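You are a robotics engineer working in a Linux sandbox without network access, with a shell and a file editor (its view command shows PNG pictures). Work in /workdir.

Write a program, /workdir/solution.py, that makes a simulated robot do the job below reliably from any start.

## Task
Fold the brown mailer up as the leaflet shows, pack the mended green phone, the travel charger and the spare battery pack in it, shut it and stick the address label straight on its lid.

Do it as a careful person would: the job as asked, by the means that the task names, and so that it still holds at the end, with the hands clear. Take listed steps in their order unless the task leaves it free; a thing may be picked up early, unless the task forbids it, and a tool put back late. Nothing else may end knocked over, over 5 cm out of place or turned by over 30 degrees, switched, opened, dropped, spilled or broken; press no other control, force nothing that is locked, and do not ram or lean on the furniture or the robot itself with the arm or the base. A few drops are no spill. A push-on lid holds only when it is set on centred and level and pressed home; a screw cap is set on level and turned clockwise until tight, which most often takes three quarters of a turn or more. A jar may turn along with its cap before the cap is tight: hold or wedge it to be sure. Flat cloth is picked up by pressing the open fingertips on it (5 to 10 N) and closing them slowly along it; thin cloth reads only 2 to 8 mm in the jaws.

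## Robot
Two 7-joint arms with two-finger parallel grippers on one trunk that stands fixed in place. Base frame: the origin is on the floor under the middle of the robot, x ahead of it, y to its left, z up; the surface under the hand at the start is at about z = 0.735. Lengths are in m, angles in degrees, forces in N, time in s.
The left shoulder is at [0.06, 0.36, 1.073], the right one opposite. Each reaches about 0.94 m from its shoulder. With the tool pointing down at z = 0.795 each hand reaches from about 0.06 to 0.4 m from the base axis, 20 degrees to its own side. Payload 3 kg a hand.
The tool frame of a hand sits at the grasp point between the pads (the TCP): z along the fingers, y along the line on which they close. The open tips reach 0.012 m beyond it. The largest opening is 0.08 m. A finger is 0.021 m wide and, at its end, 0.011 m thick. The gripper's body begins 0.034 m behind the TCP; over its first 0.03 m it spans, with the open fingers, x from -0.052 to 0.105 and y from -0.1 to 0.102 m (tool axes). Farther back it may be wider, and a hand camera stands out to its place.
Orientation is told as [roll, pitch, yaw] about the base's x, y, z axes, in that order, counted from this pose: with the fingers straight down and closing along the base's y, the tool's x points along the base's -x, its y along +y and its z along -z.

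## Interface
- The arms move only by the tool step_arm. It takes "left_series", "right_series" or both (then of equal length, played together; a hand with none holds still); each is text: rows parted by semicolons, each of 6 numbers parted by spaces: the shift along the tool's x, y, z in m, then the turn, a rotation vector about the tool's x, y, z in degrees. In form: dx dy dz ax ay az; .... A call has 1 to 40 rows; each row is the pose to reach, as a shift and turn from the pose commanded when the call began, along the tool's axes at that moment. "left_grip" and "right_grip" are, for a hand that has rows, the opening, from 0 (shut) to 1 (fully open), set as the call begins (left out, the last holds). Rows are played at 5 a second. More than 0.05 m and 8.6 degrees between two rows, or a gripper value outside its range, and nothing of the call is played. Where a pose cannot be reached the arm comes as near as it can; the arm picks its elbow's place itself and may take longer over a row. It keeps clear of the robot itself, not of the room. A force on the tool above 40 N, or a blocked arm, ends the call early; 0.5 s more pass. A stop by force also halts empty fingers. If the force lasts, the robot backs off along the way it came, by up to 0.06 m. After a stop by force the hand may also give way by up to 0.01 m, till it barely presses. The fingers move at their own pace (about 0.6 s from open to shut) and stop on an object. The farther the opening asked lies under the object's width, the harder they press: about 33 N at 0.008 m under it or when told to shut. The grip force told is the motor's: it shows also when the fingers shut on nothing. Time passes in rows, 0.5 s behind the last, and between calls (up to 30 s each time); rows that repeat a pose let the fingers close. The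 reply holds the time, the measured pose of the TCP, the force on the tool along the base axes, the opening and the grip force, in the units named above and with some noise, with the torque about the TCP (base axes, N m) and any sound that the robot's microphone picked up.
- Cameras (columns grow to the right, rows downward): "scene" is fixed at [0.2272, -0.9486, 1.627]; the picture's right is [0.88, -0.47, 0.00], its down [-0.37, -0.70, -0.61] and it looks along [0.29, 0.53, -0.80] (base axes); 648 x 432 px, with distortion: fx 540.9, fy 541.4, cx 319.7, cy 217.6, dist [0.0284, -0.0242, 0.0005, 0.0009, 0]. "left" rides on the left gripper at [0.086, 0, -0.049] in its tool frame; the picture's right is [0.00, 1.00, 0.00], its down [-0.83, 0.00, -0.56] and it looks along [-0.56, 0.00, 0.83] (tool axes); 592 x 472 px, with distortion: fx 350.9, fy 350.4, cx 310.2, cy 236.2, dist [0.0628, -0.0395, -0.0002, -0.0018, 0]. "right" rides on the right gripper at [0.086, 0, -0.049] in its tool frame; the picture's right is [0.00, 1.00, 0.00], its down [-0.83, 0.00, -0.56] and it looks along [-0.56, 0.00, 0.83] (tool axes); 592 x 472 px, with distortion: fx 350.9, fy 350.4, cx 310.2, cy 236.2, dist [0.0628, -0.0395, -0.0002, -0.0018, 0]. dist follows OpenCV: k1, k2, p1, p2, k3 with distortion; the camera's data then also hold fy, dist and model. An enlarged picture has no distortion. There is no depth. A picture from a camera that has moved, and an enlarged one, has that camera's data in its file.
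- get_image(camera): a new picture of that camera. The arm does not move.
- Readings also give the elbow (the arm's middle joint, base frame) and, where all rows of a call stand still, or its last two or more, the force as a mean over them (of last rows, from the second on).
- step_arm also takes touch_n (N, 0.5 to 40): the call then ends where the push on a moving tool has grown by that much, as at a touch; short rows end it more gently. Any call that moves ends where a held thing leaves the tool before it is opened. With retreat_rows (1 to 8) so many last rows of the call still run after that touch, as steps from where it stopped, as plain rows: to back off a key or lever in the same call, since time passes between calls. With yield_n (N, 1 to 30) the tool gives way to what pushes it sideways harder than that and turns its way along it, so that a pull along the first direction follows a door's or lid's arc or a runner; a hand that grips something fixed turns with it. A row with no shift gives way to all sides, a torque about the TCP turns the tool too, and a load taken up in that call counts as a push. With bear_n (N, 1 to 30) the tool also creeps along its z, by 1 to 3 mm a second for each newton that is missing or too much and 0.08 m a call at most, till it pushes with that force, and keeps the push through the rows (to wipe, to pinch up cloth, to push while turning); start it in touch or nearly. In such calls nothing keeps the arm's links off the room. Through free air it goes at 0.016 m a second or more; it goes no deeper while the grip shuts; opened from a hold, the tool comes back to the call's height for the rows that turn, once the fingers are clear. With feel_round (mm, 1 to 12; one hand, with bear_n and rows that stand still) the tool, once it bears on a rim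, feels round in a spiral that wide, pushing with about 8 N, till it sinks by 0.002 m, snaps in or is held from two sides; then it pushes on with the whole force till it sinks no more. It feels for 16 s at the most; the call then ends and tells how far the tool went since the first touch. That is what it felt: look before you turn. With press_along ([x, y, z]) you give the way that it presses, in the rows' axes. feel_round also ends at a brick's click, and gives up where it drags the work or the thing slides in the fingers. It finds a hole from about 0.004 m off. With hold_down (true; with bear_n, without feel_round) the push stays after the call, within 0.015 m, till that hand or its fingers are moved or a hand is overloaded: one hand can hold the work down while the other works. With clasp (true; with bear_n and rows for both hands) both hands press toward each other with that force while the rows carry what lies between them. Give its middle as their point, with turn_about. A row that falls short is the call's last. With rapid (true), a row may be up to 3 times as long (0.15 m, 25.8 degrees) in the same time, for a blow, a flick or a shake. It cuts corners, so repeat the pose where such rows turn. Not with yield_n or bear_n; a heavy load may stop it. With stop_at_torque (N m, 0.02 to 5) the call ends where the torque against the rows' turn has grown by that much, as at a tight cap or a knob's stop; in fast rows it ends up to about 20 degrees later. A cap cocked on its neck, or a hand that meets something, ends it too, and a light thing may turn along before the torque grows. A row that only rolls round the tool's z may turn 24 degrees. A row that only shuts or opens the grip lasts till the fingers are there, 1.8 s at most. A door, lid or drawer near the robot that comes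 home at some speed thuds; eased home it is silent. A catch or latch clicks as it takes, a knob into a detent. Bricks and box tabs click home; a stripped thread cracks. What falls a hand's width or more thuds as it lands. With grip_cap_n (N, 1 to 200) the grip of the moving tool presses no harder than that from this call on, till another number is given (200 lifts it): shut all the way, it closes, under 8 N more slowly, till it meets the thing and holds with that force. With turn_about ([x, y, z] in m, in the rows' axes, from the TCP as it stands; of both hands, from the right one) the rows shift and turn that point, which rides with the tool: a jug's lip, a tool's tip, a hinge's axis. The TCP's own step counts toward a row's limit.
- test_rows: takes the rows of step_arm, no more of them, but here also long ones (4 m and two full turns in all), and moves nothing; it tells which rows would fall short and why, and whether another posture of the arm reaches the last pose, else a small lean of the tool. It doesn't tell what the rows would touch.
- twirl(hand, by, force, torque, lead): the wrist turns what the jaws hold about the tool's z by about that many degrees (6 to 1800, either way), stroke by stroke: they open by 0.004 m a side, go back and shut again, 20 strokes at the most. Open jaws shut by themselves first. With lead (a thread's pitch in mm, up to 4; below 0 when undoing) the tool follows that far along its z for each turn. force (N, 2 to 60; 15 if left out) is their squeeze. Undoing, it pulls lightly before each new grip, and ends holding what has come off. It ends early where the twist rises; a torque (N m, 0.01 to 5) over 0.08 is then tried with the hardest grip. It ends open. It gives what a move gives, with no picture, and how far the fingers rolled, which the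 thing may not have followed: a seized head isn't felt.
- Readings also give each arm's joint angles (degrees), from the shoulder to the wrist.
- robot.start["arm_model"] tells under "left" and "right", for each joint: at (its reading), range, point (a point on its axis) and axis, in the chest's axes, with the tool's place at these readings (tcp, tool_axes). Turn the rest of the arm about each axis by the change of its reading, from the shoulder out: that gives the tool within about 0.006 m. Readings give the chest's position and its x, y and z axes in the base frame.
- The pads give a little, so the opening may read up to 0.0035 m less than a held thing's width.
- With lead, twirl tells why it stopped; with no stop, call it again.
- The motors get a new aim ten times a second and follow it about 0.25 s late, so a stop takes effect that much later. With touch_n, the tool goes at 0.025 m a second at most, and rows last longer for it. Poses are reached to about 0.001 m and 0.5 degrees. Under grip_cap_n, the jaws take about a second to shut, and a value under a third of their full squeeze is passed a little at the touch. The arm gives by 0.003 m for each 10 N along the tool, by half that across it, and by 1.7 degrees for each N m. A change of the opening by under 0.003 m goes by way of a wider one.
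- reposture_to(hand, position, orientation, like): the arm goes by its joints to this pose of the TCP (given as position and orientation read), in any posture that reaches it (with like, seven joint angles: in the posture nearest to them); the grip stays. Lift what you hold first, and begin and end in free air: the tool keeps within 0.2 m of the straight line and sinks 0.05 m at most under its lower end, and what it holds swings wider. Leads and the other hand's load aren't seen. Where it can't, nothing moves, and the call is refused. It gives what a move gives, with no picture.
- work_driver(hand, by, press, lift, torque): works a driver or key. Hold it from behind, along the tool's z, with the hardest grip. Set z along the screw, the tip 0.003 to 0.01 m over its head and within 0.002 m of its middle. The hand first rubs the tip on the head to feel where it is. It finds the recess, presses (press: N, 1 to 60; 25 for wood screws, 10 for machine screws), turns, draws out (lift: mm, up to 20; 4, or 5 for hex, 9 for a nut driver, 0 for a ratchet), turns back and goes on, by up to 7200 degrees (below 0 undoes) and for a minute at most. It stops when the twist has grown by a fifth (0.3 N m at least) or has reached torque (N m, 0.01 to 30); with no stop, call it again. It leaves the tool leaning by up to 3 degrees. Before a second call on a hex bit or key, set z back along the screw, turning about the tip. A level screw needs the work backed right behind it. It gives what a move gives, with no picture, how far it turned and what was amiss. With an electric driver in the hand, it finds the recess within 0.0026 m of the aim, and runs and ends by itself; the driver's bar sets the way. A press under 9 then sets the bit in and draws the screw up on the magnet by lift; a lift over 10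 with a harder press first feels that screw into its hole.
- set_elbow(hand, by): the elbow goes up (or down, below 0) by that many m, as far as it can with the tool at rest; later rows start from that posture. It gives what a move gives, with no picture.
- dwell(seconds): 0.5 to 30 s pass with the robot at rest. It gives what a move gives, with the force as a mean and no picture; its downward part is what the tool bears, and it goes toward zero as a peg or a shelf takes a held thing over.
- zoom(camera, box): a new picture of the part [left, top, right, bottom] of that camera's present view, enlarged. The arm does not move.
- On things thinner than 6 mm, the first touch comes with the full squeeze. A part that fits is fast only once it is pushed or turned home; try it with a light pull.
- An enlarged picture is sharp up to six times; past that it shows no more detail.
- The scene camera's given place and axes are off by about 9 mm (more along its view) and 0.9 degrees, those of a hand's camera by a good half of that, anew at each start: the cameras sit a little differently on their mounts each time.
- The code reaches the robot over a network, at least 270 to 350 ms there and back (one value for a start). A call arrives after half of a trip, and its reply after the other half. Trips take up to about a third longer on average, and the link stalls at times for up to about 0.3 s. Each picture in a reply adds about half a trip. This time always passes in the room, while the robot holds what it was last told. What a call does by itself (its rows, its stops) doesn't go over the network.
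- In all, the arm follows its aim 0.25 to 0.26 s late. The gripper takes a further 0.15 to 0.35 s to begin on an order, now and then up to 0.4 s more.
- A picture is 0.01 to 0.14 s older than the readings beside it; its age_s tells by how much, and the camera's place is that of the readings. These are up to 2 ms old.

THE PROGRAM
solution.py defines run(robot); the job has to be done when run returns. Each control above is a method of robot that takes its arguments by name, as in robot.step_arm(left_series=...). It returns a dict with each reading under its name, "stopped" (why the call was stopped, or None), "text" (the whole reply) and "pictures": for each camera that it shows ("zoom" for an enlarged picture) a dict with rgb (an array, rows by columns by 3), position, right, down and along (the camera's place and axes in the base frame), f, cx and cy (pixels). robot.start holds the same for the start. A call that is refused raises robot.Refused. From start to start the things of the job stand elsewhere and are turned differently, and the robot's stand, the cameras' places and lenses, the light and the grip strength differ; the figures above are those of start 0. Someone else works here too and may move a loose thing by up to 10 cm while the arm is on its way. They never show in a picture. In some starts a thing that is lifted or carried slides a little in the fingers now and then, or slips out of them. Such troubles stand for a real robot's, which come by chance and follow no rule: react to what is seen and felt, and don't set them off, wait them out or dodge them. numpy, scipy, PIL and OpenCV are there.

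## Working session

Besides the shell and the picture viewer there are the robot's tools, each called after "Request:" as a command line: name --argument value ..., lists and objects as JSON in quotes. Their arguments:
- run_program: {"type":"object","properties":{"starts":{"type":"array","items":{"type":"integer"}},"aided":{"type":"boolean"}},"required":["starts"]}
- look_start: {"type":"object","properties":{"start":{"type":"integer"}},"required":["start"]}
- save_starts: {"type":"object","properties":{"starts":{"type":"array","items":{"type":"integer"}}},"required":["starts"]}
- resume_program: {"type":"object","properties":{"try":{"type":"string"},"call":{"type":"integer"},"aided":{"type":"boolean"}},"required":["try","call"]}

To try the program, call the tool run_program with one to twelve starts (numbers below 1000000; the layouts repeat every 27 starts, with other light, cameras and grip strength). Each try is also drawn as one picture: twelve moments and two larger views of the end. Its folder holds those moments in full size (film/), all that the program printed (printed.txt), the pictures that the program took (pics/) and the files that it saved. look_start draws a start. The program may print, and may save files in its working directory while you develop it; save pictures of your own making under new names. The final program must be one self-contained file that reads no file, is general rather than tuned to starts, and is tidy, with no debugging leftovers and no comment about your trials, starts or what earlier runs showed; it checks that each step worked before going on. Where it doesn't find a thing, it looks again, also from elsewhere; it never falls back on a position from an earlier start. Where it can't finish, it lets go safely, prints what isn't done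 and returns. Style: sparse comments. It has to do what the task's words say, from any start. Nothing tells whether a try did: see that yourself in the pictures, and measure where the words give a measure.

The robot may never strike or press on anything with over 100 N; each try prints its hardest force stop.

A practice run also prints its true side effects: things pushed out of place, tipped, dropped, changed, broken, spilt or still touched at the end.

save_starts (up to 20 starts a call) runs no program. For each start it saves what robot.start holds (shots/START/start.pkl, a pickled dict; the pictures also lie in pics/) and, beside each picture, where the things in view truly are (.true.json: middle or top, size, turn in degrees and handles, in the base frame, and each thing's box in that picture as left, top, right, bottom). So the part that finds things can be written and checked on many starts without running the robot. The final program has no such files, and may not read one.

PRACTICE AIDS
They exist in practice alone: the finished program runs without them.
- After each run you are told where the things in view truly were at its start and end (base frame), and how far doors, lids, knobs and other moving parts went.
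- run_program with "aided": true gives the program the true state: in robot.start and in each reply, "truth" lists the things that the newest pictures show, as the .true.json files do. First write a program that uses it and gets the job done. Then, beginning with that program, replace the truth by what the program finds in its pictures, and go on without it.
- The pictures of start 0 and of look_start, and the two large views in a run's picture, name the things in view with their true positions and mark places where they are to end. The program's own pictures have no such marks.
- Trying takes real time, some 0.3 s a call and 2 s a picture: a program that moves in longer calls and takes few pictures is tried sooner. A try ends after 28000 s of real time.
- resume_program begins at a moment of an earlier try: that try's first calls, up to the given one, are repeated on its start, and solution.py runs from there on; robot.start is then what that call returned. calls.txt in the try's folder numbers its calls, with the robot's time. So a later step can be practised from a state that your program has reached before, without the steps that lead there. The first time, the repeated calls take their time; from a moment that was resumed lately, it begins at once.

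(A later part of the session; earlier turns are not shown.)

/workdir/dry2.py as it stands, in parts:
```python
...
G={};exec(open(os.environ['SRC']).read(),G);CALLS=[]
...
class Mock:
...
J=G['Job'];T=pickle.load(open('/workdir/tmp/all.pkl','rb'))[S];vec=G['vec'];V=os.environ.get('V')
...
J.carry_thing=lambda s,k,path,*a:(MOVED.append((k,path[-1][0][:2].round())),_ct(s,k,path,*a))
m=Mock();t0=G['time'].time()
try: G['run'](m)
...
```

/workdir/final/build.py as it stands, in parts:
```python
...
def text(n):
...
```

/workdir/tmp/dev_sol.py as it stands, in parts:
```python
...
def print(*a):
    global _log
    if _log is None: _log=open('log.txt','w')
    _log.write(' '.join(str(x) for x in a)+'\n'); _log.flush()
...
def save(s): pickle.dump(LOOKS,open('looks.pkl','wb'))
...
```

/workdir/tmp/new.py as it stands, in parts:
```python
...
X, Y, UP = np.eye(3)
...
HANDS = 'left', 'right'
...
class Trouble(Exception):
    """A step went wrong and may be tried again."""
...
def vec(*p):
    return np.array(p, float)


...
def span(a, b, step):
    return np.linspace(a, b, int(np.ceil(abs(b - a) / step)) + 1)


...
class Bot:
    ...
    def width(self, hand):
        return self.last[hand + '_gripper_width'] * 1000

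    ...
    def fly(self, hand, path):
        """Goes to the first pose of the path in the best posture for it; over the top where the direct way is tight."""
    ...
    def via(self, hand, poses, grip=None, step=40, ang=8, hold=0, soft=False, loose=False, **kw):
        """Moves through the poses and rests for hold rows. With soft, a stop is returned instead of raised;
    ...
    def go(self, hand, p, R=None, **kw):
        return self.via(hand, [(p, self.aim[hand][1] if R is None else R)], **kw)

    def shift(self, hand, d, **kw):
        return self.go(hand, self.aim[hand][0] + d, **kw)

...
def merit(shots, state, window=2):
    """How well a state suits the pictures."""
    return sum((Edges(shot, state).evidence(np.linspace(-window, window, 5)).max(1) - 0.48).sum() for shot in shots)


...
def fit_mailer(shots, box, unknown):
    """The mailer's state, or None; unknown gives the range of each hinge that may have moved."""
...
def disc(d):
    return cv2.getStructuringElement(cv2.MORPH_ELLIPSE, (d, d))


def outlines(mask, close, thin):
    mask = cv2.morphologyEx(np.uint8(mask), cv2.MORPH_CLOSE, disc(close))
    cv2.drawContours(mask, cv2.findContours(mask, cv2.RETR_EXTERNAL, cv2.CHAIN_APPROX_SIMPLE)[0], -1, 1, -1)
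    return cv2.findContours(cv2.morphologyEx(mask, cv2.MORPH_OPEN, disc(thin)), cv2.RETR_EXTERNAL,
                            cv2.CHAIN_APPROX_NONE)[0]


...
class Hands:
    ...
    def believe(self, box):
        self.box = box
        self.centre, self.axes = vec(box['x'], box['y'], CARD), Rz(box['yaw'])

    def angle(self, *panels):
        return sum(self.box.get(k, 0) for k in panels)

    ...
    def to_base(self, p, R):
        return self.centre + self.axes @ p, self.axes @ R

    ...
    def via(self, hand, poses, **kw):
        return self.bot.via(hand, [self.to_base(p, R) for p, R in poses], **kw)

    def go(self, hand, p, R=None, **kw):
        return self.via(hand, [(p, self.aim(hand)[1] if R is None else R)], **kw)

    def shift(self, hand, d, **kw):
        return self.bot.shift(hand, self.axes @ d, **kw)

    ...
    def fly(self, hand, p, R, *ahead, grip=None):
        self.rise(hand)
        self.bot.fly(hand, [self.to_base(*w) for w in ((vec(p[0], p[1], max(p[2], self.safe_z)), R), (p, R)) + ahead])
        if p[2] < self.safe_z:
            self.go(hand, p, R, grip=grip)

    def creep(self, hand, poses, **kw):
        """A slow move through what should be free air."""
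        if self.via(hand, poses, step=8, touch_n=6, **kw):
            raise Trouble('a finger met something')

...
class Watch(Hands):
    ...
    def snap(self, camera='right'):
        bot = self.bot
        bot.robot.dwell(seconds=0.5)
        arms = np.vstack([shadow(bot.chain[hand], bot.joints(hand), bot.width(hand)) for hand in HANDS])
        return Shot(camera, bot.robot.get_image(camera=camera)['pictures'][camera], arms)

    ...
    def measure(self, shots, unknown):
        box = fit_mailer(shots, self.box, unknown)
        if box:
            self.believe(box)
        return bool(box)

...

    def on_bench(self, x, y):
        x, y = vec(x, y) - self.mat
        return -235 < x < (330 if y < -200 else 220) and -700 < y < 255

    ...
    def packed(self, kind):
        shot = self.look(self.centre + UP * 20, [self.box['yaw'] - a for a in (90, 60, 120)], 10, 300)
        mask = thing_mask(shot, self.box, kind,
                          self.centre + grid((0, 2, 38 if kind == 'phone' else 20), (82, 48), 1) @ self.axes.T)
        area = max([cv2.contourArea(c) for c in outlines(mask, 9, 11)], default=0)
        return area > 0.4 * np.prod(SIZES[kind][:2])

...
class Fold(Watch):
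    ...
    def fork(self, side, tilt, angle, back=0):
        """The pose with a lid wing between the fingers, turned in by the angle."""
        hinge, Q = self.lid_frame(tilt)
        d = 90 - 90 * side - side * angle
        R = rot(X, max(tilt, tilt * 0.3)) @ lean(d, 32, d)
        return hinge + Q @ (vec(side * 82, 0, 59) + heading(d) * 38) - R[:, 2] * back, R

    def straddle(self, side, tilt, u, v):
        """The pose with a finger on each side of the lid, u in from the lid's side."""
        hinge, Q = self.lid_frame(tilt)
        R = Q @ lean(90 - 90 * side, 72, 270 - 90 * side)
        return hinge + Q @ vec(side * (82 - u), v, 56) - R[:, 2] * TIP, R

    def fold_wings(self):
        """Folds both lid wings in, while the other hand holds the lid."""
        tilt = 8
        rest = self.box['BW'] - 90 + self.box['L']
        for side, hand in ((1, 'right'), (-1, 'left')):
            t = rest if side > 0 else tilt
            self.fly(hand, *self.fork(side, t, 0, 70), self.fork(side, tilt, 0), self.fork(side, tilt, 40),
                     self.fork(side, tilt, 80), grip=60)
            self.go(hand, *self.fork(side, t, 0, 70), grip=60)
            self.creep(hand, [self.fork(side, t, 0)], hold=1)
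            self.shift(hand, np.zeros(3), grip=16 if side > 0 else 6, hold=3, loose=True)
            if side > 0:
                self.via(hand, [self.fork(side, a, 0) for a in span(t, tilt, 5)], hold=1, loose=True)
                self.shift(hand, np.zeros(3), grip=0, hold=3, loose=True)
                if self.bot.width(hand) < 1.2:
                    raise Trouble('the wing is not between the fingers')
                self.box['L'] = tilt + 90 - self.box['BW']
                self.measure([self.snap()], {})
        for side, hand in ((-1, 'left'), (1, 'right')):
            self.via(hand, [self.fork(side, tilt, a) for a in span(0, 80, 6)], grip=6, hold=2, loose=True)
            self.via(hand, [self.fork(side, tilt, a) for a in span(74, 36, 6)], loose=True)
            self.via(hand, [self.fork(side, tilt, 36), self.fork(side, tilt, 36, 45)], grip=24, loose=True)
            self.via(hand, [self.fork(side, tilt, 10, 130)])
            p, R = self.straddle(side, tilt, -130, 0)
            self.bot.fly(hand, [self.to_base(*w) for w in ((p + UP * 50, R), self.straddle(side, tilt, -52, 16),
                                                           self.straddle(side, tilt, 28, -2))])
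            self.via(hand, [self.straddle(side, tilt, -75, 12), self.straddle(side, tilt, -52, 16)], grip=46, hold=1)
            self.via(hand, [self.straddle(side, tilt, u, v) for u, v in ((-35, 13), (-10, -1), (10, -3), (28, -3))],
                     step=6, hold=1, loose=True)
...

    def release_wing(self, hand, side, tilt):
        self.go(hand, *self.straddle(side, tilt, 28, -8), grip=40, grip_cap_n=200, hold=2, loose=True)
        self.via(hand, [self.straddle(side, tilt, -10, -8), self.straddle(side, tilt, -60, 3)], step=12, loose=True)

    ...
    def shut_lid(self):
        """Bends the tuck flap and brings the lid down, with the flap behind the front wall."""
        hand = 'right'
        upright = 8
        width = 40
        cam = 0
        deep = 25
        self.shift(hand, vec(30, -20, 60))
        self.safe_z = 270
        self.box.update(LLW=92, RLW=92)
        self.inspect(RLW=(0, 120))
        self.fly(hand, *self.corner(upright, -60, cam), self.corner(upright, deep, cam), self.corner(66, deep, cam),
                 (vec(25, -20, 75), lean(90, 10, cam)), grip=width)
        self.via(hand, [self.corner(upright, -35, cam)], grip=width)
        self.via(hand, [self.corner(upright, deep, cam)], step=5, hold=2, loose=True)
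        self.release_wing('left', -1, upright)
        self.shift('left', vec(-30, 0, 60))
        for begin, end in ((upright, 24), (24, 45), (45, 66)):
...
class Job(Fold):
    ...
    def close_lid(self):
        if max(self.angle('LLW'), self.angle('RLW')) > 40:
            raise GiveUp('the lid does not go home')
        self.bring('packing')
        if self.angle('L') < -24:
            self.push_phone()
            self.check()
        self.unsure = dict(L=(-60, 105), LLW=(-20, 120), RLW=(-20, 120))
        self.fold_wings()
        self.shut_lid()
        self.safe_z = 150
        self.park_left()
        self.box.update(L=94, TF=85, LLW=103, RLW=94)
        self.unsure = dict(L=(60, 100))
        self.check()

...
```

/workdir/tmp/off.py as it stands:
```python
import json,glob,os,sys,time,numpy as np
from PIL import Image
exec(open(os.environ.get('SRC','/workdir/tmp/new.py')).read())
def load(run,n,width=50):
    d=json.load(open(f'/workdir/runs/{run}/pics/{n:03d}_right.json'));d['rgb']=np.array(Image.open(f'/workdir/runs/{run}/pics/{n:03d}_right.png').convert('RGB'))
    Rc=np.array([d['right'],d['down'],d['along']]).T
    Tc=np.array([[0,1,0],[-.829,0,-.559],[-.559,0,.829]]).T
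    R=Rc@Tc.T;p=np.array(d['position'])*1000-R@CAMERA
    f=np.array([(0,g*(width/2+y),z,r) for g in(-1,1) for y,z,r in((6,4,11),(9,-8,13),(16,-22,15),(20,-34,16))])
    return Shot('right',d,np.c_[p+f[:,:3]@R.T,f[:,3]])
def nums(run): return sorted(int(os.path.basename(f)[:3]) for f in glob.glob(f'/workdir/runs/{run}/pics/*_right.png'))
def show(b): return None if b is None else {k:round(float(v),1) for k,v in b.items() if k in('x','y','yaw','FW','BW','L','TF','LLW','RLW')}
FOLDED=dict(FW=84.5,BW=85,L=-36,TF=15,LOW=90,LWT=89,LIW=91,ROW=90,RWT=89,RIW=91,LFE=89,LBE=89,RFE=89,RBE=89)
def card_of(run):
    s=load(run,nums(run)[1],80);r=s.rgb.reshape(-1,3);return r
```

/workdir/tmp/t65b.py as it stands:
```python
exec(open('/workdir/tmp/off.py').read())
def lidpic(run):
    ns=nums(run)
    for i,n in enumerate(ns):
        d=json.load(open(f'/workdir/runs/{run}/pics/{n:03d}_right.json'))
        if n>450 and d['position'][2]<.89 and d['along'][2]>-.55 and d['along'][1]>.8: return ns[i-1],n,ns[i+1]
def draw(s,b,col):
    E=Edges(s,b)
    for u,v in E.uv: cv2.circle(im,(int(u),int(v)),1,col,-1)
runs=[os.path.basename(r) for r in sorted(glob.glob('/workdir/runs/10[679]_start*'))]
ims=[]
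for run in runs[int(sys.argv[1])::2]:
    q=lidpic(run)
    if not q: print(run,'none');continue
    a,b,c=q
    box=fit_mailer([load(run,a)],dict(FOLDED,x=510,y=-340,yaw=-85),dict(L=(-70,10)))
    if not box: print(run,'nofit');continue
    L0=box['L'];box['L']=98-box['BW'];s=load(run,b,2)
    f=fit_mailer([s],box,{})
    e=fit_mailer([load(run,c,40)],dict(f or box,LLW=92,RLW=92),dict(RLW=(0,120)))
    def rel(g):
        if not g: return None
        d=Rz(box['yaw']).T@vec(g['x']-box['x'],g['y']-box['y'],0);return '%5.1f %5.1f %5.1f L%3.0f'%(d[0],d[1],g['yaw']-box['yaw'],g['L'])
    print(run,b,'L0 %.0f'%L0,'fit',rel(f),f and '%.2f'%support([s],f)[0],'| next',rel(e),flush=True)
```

```bash
cd /workdir; python3 - <<'E'
s=open('tmp/new.py').read()
def rep(a,b):
    global s
    assert s.count(a)==1,a
    s=s.replace(a,b)
rep('''        area = max([cv2.contourArea(c) for c in outlines(mask, 9, 11)], default=0)
''','''        if kind == 'charger':  # the blurred rim of a coloured thing is grey too
            mask = cv2.morphologyEx(np.uint8(mask), cv2.MORPH_OPEN, disc(5))
        area = max([cv2.contourArea(c) for c in outlines(mask, 9, 11)], default=0)
''')
rep('''        rest = self.box['BW'] - 90 + self.box['L']
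        for side, hand in ((1, 'right'), (-1, 'left')):
            t = rest if side > 0 else tilt
            self.fly(hand, *self.fork(side, t, 0, 70), self.fork(side, tilt, 0), self.fork(side, tilt, 40),
                     self.fork(side, tilt, 80), grip=60)
            self.go(hand, *self.fork(side, t, 0, 70), grip=60)
            self.creep(hand, [self.fork(side, t, 0)], hold=1)
''','''        rest = self.box['BW'] - 90 + self.box['L']
        bent = {side: np.clip(self.angle('LR'[side > 0] + 'LW'), 0, 74) for side in (-1, 1)}
        for side, hand in ((1, 'right'), (-1, 'left')):
            t = rest if side > 0 else tilt
            self.fly(hand, *self.fork(side, t, bent[side], 70), self.fork(side, tilt, bent[side]),
                     self.fork(side, tilt, 40), self.fork(side, tilt, 80), grip=60)
            self.go(hand, *self.fork(side, t, bent[side], 70), grip=60)
            self.creep(hand, [self.fork(side, t, bent[side])], hold=1)
''')
rep('''[self.fork(side, a, 0) for a in span(t, tilt, 5)]''','''[self.fork(side, a, bent[side]) for a in span(t, tilt, 5)]''')
rep('''                self.measure([self.snap()], {})
''','''                self.follow_drag()
''')
rep('''            self.via(hand, [self.fork(side, tilt, a) for a in span(0, 80, 6)], grip=6, hold=2, loose=True)
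''','''            self.via(hand, [self.fork(side, tilt, a) for a in span(bent[side], 80, 6)], grip=6, hold=2, loose=True)
''')
rep('''    def on_bench(self, x, y):
''','''    def follow_drag(self):
        """Finds how far the box has come along with its lid's right wing, which the hand still holds."""
        shots = [self.snap()]
        fits = [fit_mailer(shots, self.box | dict(yaw=self.box['yaw'] - turn), {}) for turn in (0, 8, 16)]
        self.believe(max(filter(None, fits), key=partial(merit, shots), default=self.box))

    def on_bench(self, x, y):
''')
rep('''        if max(self.angle('LLW'), self.angle('RLW')) > 40:
''','''        if self.angle('BW', 'L') > 125:
''')
rep('''        self.fold_wings()
        self.shut_lid()
''','''        try:
            self.fold_wings()
        finally:
            self.safe_z = 270
        self.shut_lid()
''')
rep('''        self.shift(hand, vec(30, -20, 60))
        self.safe_z = 270
''','''        self.shift(hand, vec(30, -20, 60))
''')
open('tmp/new.py','w').write(s)
t=open('tmp/t65b.py').read()
t=t.replace("    e=fit_mailer([load(run,c,40)],dict(f or box,LLW=92,RLW=92),dict(RLW=(0,120)))\n","    t0=time.time();fs=[f]+[fit_mailer([s],box|dict(yaw=box['yaw']-a),{}) for a in(8,16)];e=max(filter(None,fs),key=partial(merit,[s]),default=None)\n")
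t=t.replace("'| next',rel(e),","'| multi',rel(e),[g and int(merit([s],g)) for g in fs],'%.0fs'%(time.time()-t0),")
open('tmp/t65d.py','w').write(t)
E
sed -n 66,72p tmp/new.py
(OMP_NUM_THREADS=1 python3 tmp/t65d.py 0 > tmp/o0.txt 2>&1 & OMP_NUM_THREADS=1 python3 tmp/t65d.py 1 > tmp/o1.txt 2>&1; wait); sort tmp/o0.txt tmp/o1.txt
```

```text
def span(a, b, step):
    return np.linspace(a, b, int(np.ceil(abs(b - a) / step)) + 1)


def grid(centre, half, step):
106_start20 600 L0 -38 fit   9.2   8.3  -2.0 L 12 0.91 | multi   9.2   8.3  -2.0 L 12 [79, 67, 79] 1s
106_start21 607 L0 -40 fit  -5.1  11.0  -5.4 L 12 0.99 | multi  -5.1  11.0  -5.5 L 16 [79, 72, 82] 1s
107_start22 none
107_start23 648 L0 -40 fit   1.9  -4.0  -0.5 L 14 0.90 | multi   1.8  -3.9  -0.4 L 14 [67, 69, 67] 3s
107_start24 592 L0 -37 fit   1.7 -11.4   1.9 L 14 0.95 | multi   1.6 -11.4   2.0 L 14 [64, 64, 64] 1s
107_start25 607 L0 -38 fit   5.3   1.8  -4.9 L  6 0.89 | multi   5.3   1.8  -4.9 L  6 [64, 61, 61] 1s
107_start26 686 L0 -41 fit -14.1  -7.2  -1.3 L  8 0.91 | multi -14.1  -7.2  -1.3 L  8 [51, 51, 50] 1s
107_start54 709 L0 -37 fit   3.3   0.8  -2.6 L 10 0.97 | multi   3.2   0.1  -2.9 L 14 [65, 65, 66] 1s
107_start55 870 L0 -54 fit  -5.4   3.6  -3.3 L 13 0.91 | multi  -5.4   3.5  -3.3 L 13 [70, 70, 71] 2s
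107_start56 705 L0 -41 fit -13.5 -16.4   0.8 L 11 0.91 | multi -13.5 -16.4   0.8 L 11 [66, 66, 65] 2s
107_start57 561 L0 -38 fit   3.9  -1.8   1.7 L 14 0.93 | multi   3.9  -1.8   1.7 L 14 [70, 65, 65] 1s
107_start59 617 L0 -44 fit  -3.7  11.4  -4.0 L 11 0.90 | multi  -3.7  11.4  -4.0 L 11 [88, 88, 88] 3s
107_start62 599 L0 -35 fit   0.4  -3.4   0.8 L 14 0.95 | multi   0.4  -3.4   0.8 L 14 [79, 78, 78] 1s
107_start64 625 L0 -38 fit   9.4   3.5  -2.8 L 13 0.77 | multi   9.6   4.1  -3.4 L 17 [47, 56, 51] 5s
109_start103 642 L0 -37 fit   8.0   5.2  -0.3 L 14 0.96 | multi   7.8   7.9  -1.9 L 12 [81, 82, 76] 2s
109_start49 673 L0 -43 fit  -2.8   8.3  -4.2 L 11 0.93 | multi  -2.8   8.3  -4.2 L 11 [99, 78, 85] 1s
109_start58 621 L0 -35 fit  -0.5  -2.9  -1.9 L  6 0.94 | multi  -0.3  -0.7  -3.0 L 14 [56, 50, 57] 1s
109_start60 593 L0 -48 fit  13.8   6.6  -0.8 L 13 0.88 | multi  13.8   6.6  -0.8 L 13 [58, 58, 58] 2s
109_start61 570 L0 -41 fit  -7.7  -2.0  -1.7 L 12 0.98 | multi  -7.8  -2.7  -1.3 L 12 [86, 82, 87] 1s
109_start63 610 L0 -38 fit  -8.7  -4.5  -0.2 L 15 0.96 | multi  -8.8  -4.5  -0.2 L 15 [79, 78, 79] 1s
109_start65 582 L0 -44 fit -16.9 -11.2   0.9 L 11 0.70 | multi -12.0  -2.9  -8.5 L 14 [29, 33, 33] 5s
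109_start67 655 L0 -37 fit  -8.5  -9.1   0.7 L 12 0.95 | multi  -8.5  -9.1   0.7 L 12 [65, 64, 55] 1s
109_start70 663 L0 -36 fit  -3.6  -4.0   3.4 L 17 0.73 | multi  -1.7  -3.7   3.2 L 17 [33, 38, 33] 5s
109_start71 616 L0 -36 fit  -9.6  -9.7   1.1 L 11 0.89 | multi  -9.6  -9.7   1.1 L 11 [59, 59, 59] 3s
109_start73 655 L0 -54 fit -10.4  -0.7  -2.6 L 13 0.92 | multi -10.4  -0.6  -2.6 L 13 [77, 77, 77] 2s
109_start76 603 L0 -42 fit   7.3  -6.8  -2.7 L 12 0.81 | multi   7.3  -6.8  -2.7 L 12 [66, 66, 66] 5s
```

```bash
cd /workdir; python3 - <<'E'
s=open('tmp/new.py').read()
old=s[s.index("    def fold_wings(self):"):s.index("    def release_wing(")]
new='''    def take_wing(self, side, rest, tilt, angle):
        """Gets a lid wing loosely between the fingers; the lid stands at rest, and is to be held at tilt."""
        hand = HANDS[side > 0]
        self.fly(hand, *self.fork(side, rest, angle, 70), *[self.fork(side, tilt, a) for a in (angle, 40, 80)], grip=60)
        self.go(hand, *self.fork(side, rest, angle, 70), grip=60)
        self.creep(hand, [self.fork(side, rest, angle)], hold=1)
        self.shift(hand, np.zeros(3), grip=16 if side > 0 else 6, hold=3, loose=True)

    def bend_wing(self, side, tilt, angle):
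        """Turns the wing in, so that it springs back to half way, and lets go of it."""
        hand = HANDS[side > 0]
        self.via(hand, [self.fork(side, tilt, a) for a in span(angle, 80, 6)], grip=6, hold=2, loose=True)
        self.via(hand, [self.fork(side, tilt, a) for a in span(74, 36, 6)], loose=True)
        self.via(hand, [self.fork(side, tilt, 36), self.fork(side, tilt, 36, 45)], grip=24, loose=True)
        self.via(hand, [self.fork(side, tilt, 10, 130)])

    def flatten_wing(self, side, tilt):
        """Lays a bent wing flat on the lid, and holds both."""
        hand = HANDS[side > 0]
        p, R = self.straddle(side, tilt, -130, 0)
        self.bot.fly(hand, [self.to_base(*w) for w in ((p + UP * 50, R), self.straddle(side, tilt, -52, 16),
                                                       self.straddle(side, tilt, 28, -2))])
        self.via(hand, [self.straddle(side, tilt, -75, 12), self.straddle(side, tilt, -52, 16)], grip=46, hold=1)
        self.via(hand, [self.straddle(side, tilt, u, v) for u, v in ((-35, 13), (-10, -1), (10, -3), (28, -3))],
                 step=6, hold=1, loose=True)
        self.go(hand, *self.straddle(side, tilt, 28, -2), grip=0, grip_cap_n=12, step=2, hold=6, loose=True)

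    def fold_wings(self):
        """Draws the lid upright and folds each of its wings in, while the other hand holds the lid."""
        tilt = 8
        rest = self.box['BW'] - 90 + self.box['L']
        left, right = [np.clip(self.angle(k), 0, 74) for k in ('LLW', 'RLW')]
        self.take_wing(1, rest, tilt, right)
        self.via('right', [self.fork(1, a, right) for a in span(rest, tilt, 5)], hold=1, loose=True)
        self.shift('right', np.zeros(3), grip=0, hold=3, loose=True)
        if self.bot.width('right') < 1.2:
            raise Trouble('the wing is not between the fingers')
        self.box['L'] = tilt + 90 - self.box['BW']
        self.follow_drag()
        if left < 38:
            self.take_wing(-1, tilt, tilt, left)
            self.bend_wing(-1, tilt, left)
        else:
            self.fly('left', *self.fork(-1, tilt, 10, 130))
        self.flatten_wing(-1, tilt)
        self.bend_wing(1, tilt, right)
        self.flatten_wing(1, tilt)
        self.release_wing('right', 1, tilt)

'''
s=s.replace(old,new)
open('tmp/new.py','w').write(s)
d=open('dry2.py').read()
if 'follow_drag' not in d:
    d=d.replace("m=Mock();t0=","""J.follow_drag=lambda s:None
if 'LID' in os.environ:
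    _f=J.flatten_wing;N=[0]
    def fw(s,side,tilt):
        _f(s,side,tilt);N[0]+=1
        if N[0]==2: s.believe(s.box|eval(os.environ['LID']));raise G['Trouble']('test')
    J.flatten_wing=fw
m=Mock();t0=""")
    open('dry2.py','w').write(d)
E
python3 final/lint.py tmp/new.py | grep -v "undefined top"
(OMP_NUM_THREADS=1 K=11 SRC=/workdir/tmp/new.py OUT=n4.pkl timeout 400 python3 dry2.py 4 > tmp/d4.txt 2>&1 &
OMP_NUM_THREADS=1 K=11 LID="dict(LLW=71,RLW=49,L=8)" SRC=/workdir/tmp/new.py OUT=x.pkl timeout 400 python3 dry2.py 11 > tmp/d22.txt 2>&1; wait); cat tmp/d4.txt tmp/d22.txt; python3 - <<'E'
import pickle
a=pickle.load(open('/workdir/tmp/o4.pkl','rb'));b=pickle.load(open('/workdir/tmp/n4.pkl','rb'))
print(len(a),len(b),sum(x!=y for x,y in zip(a,b)))
E
```

```text
unused ['run']
[]
The mailer is folded, packed, shut and labelled.
4 dry gap 14 479 calls 1205 s cpu 92 pushes 5 ('c', 518, -900) ('b', 618, -820) room {(3, 'r', 'feed'): 7, (4, 'r', 'feed'): 7, (12, 'l', 'feed'): 4}
While shutting the lid: test.
The mailer is folded, packed, shut and labelled.
11 dry gap 21 482 calls 1214 s cpu 82 pushes 3 ('p', 526, -800) room {}
478 478 0
```

```bash
cd /workdir; for s in 49 70 73; do echo == $s; cat runs/109_start$s/printed.txt; done; python3 - <<'E'
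import json,glob
from PIL import Image,ImageDraw
ns=sorted(int(f.split('/')[-1][:3]) for f in glob.glob('/workdir/runs/109_start49/pics/*_right.png'));print(ns)
E
awk '$1>225 && $1<300 {printf "%s:%s:%s ", $1,$2,substr($4,1,4)}' runs/109_start49/calls.txt
```

```text
== 49
While folding the left ears in: a finger met something.
The mailer is folded, packed, shut and labelled.
== 70
While locking the left wall: the wall is not between the fingers.
While packing the phone: it has moved.
The mailer is folded, packed, shut and labelled.
== 73
While setting the charger aside: a finger met something.
While locking the right wall: the wall is not between the fingers.
While packing the phone: it has moved.
The mailer is folded, packed, shut and labelled.
[0, 6, 10, 14, 18, 22, 26, 30, 34, 37, 41, 45, 48, 53, 70, 75, 91, 96, 112, 137, 161, 173, 189, 200, 212, 225, 246, 292, 305, 316, 357, 369, 381, 392, 409, 456, 475, 486, 503, 550, 562, 573, 576, 581, 596, 599, 602, 607, 622, 625, 628, 633, 648, 651, 661, 673, 704, 723, 726, 739, 770, 773]
226:469.1:step 227:470.6:step 228:472.7:step 229:477.5:step 230:479.6:step 231:481.1:step 232:482.9:step 233:484.8:step 234:487.5:step 235:489.4:step 236:492.1:step 237:499.1:step 238:502.0:step 239:503.9:step 240:505.7:step 241:507.2:step 242:510.2:step 243:512.9:step 244:514.3:step 245:519.8:repo 246:520.8:step 247:523.4:step 248:528.7:repo 249:531.0:repo 250:532.3:dwel 251:532.7:get_ 252:541.6:repo 253:543.2:step 254:546.9:step 255:549.1:step 256:552.2:step 257:554.6:step 258:556.3:step 259:557.4:step 260:561.9:repo 261:563.3:dwel 262:563.7:get_ 263:566.5:repo 264:573.0:repo 265:574.2:step 266:575.6:step 267:579.1:step 268:582.0:step 269:583.9:step 270:586.6:step 271:589.8:repo 272:591.2:dwel 273:591.5:get_ 274:594.4:repo 275:596.9:step 276:598.6:step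 277:600.9:step 278:602.8:step 279:604.4:step 280:606.5:step 281:611.8:step 282:613.8:step 283:614.9:step 284:616.5:step 285:618.4:step 286:620.1:step 287:622.6:step 288:625.4:step 289:627.3:step 290:629.9:step 291:636.2:step 292:640.5:step 293:644.3:step 294:647.8:step 295:653.5:step 296:656.1:step 297:659.0:step 298:660.9:step 299:662.7:step 
```

```bash
cd /workdir; python3 - <<'E'
from PIL import Image,ImageDraw
def sheet(run,ns,out):
    W=Image.new('RGB',(444*3,354*((len(ns)+2)//3)))
    for i,n in enumerate(ns):
        im=Image.open(f'runs/{run}/pics/{n:03d}_right.png').convert('RGB').resize((444,354));ImageDraw.Draw(im).text((5,5),str(n),fill='yellow');W.paste(im,(444*(i%3),354*(i//3)))
    W.save(out)
sheet('109_start49',[305,316,357,369,381,392],'tmp/a49.png')
E
awk '$1>299 && $1<385 {printf "%s:%s:%s ", $1,$2,substr($4,1,4)}' runs/109_start49/calls.txt
```

```text
300:664.4:step 301:667.2:step 302:668.5:step 303:669.8:step 304:671.8:step 305:673.9:step 306:679.5:repo 307:681.1:repo 308:683.1:step 309:689.0:repo 310:690.3:dwel 311:690.7:get_ 312:703.7:repo 313:705.8:step 314:710.3:step 315:712.4:step 316:714.2:step 317:716.4:step 318:718.5:step 319:722.5:repo 320:723.8:repo 321:725.1:dwel 322:725.6:get_ 323:736.5:repo 324:738.5:step 325:742.8:step 326:745.0:step 327:749.7:step 328:752.6:step 329:754.5:step 330:756.3:step 331:763.0:repo 332:764.4:dwel 333:764.7:get_ 334:772.3:repo 335:774.4:step 336:775.6:step 337:779.1:step 338:781.7:step 339:783.6:step 340:786.4:step 341:788.3:repo 342:789.6:dwel 343:790.0:get_ 344:794.1:repo 345:796.9:step 346:798.6:step 347:800.7:step 348:807.0:step 349:810.0:step 350:812.0:step 351:817.6:step 352:821.0:step 353:824.5:step 354:827.4:step 355:830.4:step 356:832.2:step 357:836.3:repo 358:837.6:dwel 359:838.0:get_ 360:850.3:step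 361:854.8:repo 362:856.6:step 363:859.0:step 364:860.5:step 365:862.0:step 366:864.7:step 367:866.0:step 368:867.4:step 369:869.1:step 370:870.8:step 371:872.2:step 372:874.5:step 373:875.9:step 374:877.4:step 375:879.5:step 376:884.7:step 377:887.0:step 378:888.0:step 379:890.9:step 380:895.7:step 381:898.4:step 382:904.5:step 383:910.6:step 384:912.2:step 
```

View /workdir/tmp/a49.png

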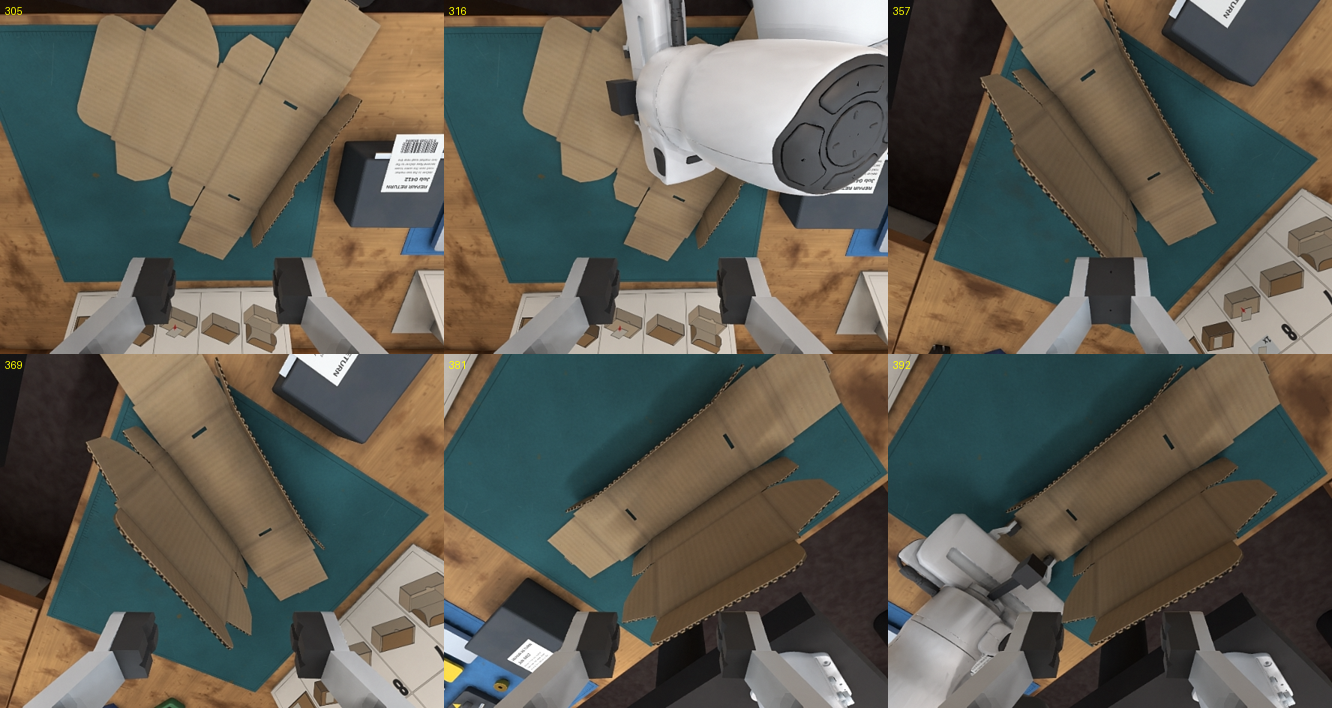

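```bash
cd /workdir; ls; cmp solution.py final/sol2.py && echo same; wc -l tmp/new.py solution.py; python3 final/lint.py tmp/new.py; diff solution.py tmp/new.py
```

```text
__pycache__
data
dev
dry.py
dry2.py
final
g.sh
h.sh
l.sh
l2.sh
m.py
mk.sh
pics
runs
shots
solution.py
start0
tmp
same
  2204 tmp/new.py
  2177 solution.py
  4381 total
undefined top y
undefined top h
undefined top i
undefined top v
undefined top g
undefined top p
undefined top n
unused ['run']
[]
1138a1139,1144
>     def follow_drag(self):
>         """Finds how far the box has come along with its lid's right wing, which the hand still holds."""
>         shots = [self.snap()]
>         fits = [fit_mailer(shots, self.box | dict(yaw=self.box['yaw'] - turn), {}) for turn in (0, 8, 16)]
>         self.believe(max(filter(None, fits), key=partial(merit, shots), default=self.box))
> 
1197a1204,1205
>         if kind == 'charger':  # the blurred rim of a coloured thing is grey too
>             mask = cv2.morphologyEx(np.uint8(mask), cv2.MORPH_OPEN, disc(5))
1565a1574,1600
>     def take_wing(self, side, rest, tilt, angle):
>         """Gets a lid wing loosely between the fingers; the lid stands at rest, and is to be held at tilt."""
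>         hand = HANDS[side > 0]
>         self.fly(hand, *self.fork(side, rest, angle, 70), *[self.fork(side, tilt, a) for a in (angle, 40, 80)], grip=60)
>         self.go(hand, *self.fork(side, rest, angle, 70), grip=60)
>         self.creep(hand, [self.fork(side, rest, angle)], hold=1)
>         self.shift(hand, np.zeros(3), grip=16 if side > 0 else 6, hold=3, loose=True)
> 
>     def bend_wing(self, side, tilt, angle):
>         """Turns the wing in, so that it springs back to half way, and lets go of it."""
>         hand = HANDS[side > 0]
>         self.via(hand, [self.fork(side, tilt, a) for a in span(angle, 80, 6)], grip=6, hold=2, loose=True)
>         self.via(hand, [self.fork(side, tilt, a) for a in span(74, 36, 6)], loose=True)
>         self.via(hand, [self.fork(side, tilt, 36), self.fork(side, tilt, 36, 45)], grip=24, loose=True)
>         self.via(hand, [self.fork(side, tilt, 10, 130)])
> 
>     def flatten_wing(self, side, tilt):
>         """Lays a bent wing flat on the lid, and holds both."""
>         hand = HANDS[side > 0]
>         p, R = self.straddle(side, tilt, -130, 0)
>         self.bot.fly(hand, [self.to_base(*w) for w in ((p + UP * 50, R), self.straddle(side, tilt, -52, 16),
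>                                                        self.straddle(side, tilt, 28, -2))])
>         self.via(hand, [self.straddle(side, tilt, -75, 12), self.straddle(side, tilt, -52, 16)], grip=46, hold=1)
>         self.via(hand, [self.straddle(side, tilt, u, v) for u, v in ((-35, 13), (-10, -1), (10, -3), (28, -3))],
>                  step=6, hold=1, loose=True)
>         self.go(hand, *self.straddle(side, tilt, 28, -2), grip=0, grip_cap_n=12, step=2, hold=6, loose=True)
> 
1567c1602
<         """Folds both lid wings in, while the other hand holds the lid."""
---
>         """Draws the lid upright and folds each of its wings in, while the other hand holds the lid."""
1570,1595c1605,1620
<         for side, hand in ((1, 'right'), (-1, 'left')):
<             t = rest if side > 0 else tilt
<             self.fly(hand, *self.fork(side, t, 0, 70), self.fork(side, tilt, 0), self.fork(side, tilt, 40),
<                      self.fork(side, tilt, 80), grip=60)
<             self.go(hand, *self.fork(side, t, 0, 70), grip=60)
<             self.creep(hand, [self.fork(side, t, 0)], hold=1)
<             self.shift(hand, np.zeros(3), grip=16 if side > 0 else 6, hold=3, loose=True)
<             if side > 0:
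<                 self.via(hand, [self.fork(side, a, 0) for a in span(t, tilt, 5)], hold=1, loose=True)
<                 self.shift(hand, np.zeros(3), grip=0, hold=3, loose=True)
<                 if self.bot.width(hand) < 1.2:
<                     raise Trouble('the wing is not between the fingers')
<                 self.box['L'] = tilt + 90 - self.box['BW']
<                 self.measure([self.snap()], {})
<         for side, hand in ((-1, 'left'), (1, 'right')):
<             self.via(hand, [self.fork(side, tilt, a) for a in span(0, 80, 6)], grip=6, hold=2, loose=True)
<             self.via(hand, [self.fork(side, tilt, a) for a in span(74, 36, 6)], loose=True)
<             self.via(hand, [self.fork(side, tilt, 36), self.fork(side, tilt, 36, 45)], grip=24, loose=True)
<             self.via(hand, [self.fork(side, tilt, 10, 130)])
<             p, R = self.straddle(side, tilt, -130, 0)
<             self.bot.fly(hand, [self.to_base(*w) for w in ((p + UP * 50, R), self.straddle(side, tilt, -52, 16),
<                                                            self.straddle(side, tilt, 28, -2))])
<             self.via(hand, [self.straddle(side, tilt, -75, 12), self.straddle(side, tilt, -52, 16)], grip=46, hold=1)
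<             self.via(hand, [self.straddle(side, tilt, u, v) for u, v in ((-35, 13), (-10, -1), (10, -3), (28, -3))],
<                      step=6, hold=1, loose=True)
<             self.go(hand, *self.straddle(side, tilt, 28, -2), grip=0, grip_cap_n=12, step=2, hold=6, loose=True)
---
>         left, right = [np.clip(self.angle(k), 0, 74) for k in ('LLW', 'RLW')]
>         self.take_wing(1, rest, tilt, right)
>         self.via('right', [self.fork(1, a, right) for a in span(rest, tilt, 5)], hold=1, loose=True)
>         self.shift('right', np.zeros(3), grip=0, hold=3, loose=True)
>         if self.bot.width('right') < 1.2:
>             raise Trouble('the wing is not between the fingers')
>         self.box['L'] = tilt + 90 - self.box['BW']
>         self.follow_drag()
>         if left < 38:
>             self.take_wing(-1, tilt, tilt, left)
>             self.bend_wing(-1, tilt, left)
>         else:
>             self.fly('left', *self.fork(-1, tilt, 10, 130))
>         self.flatten_wing(-1, tilt)
>         self.bend_wing(1, tilt, right)
>         self.flatten_wing(1, tilt)
1616d1640
<         self.safe_z = 270
2099c2123
<         if max(self.angle('LLW'), self.angle('RLW')) > 40:
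---
>         if self.angle('BW', 'L') > 125:
2106c2130,2133
<         self.fold_wings()
---
>         try:
>             self.fold_wings()
>         finally:
>             self.safe_z = 270
```

```bash
cd /workdir; cp tmp/new.py solution.py; cp solution.py final/sol3.py; python3 -c "import ast;ast.parse(open('solution.py').read())"
```

```text
(no output)
```

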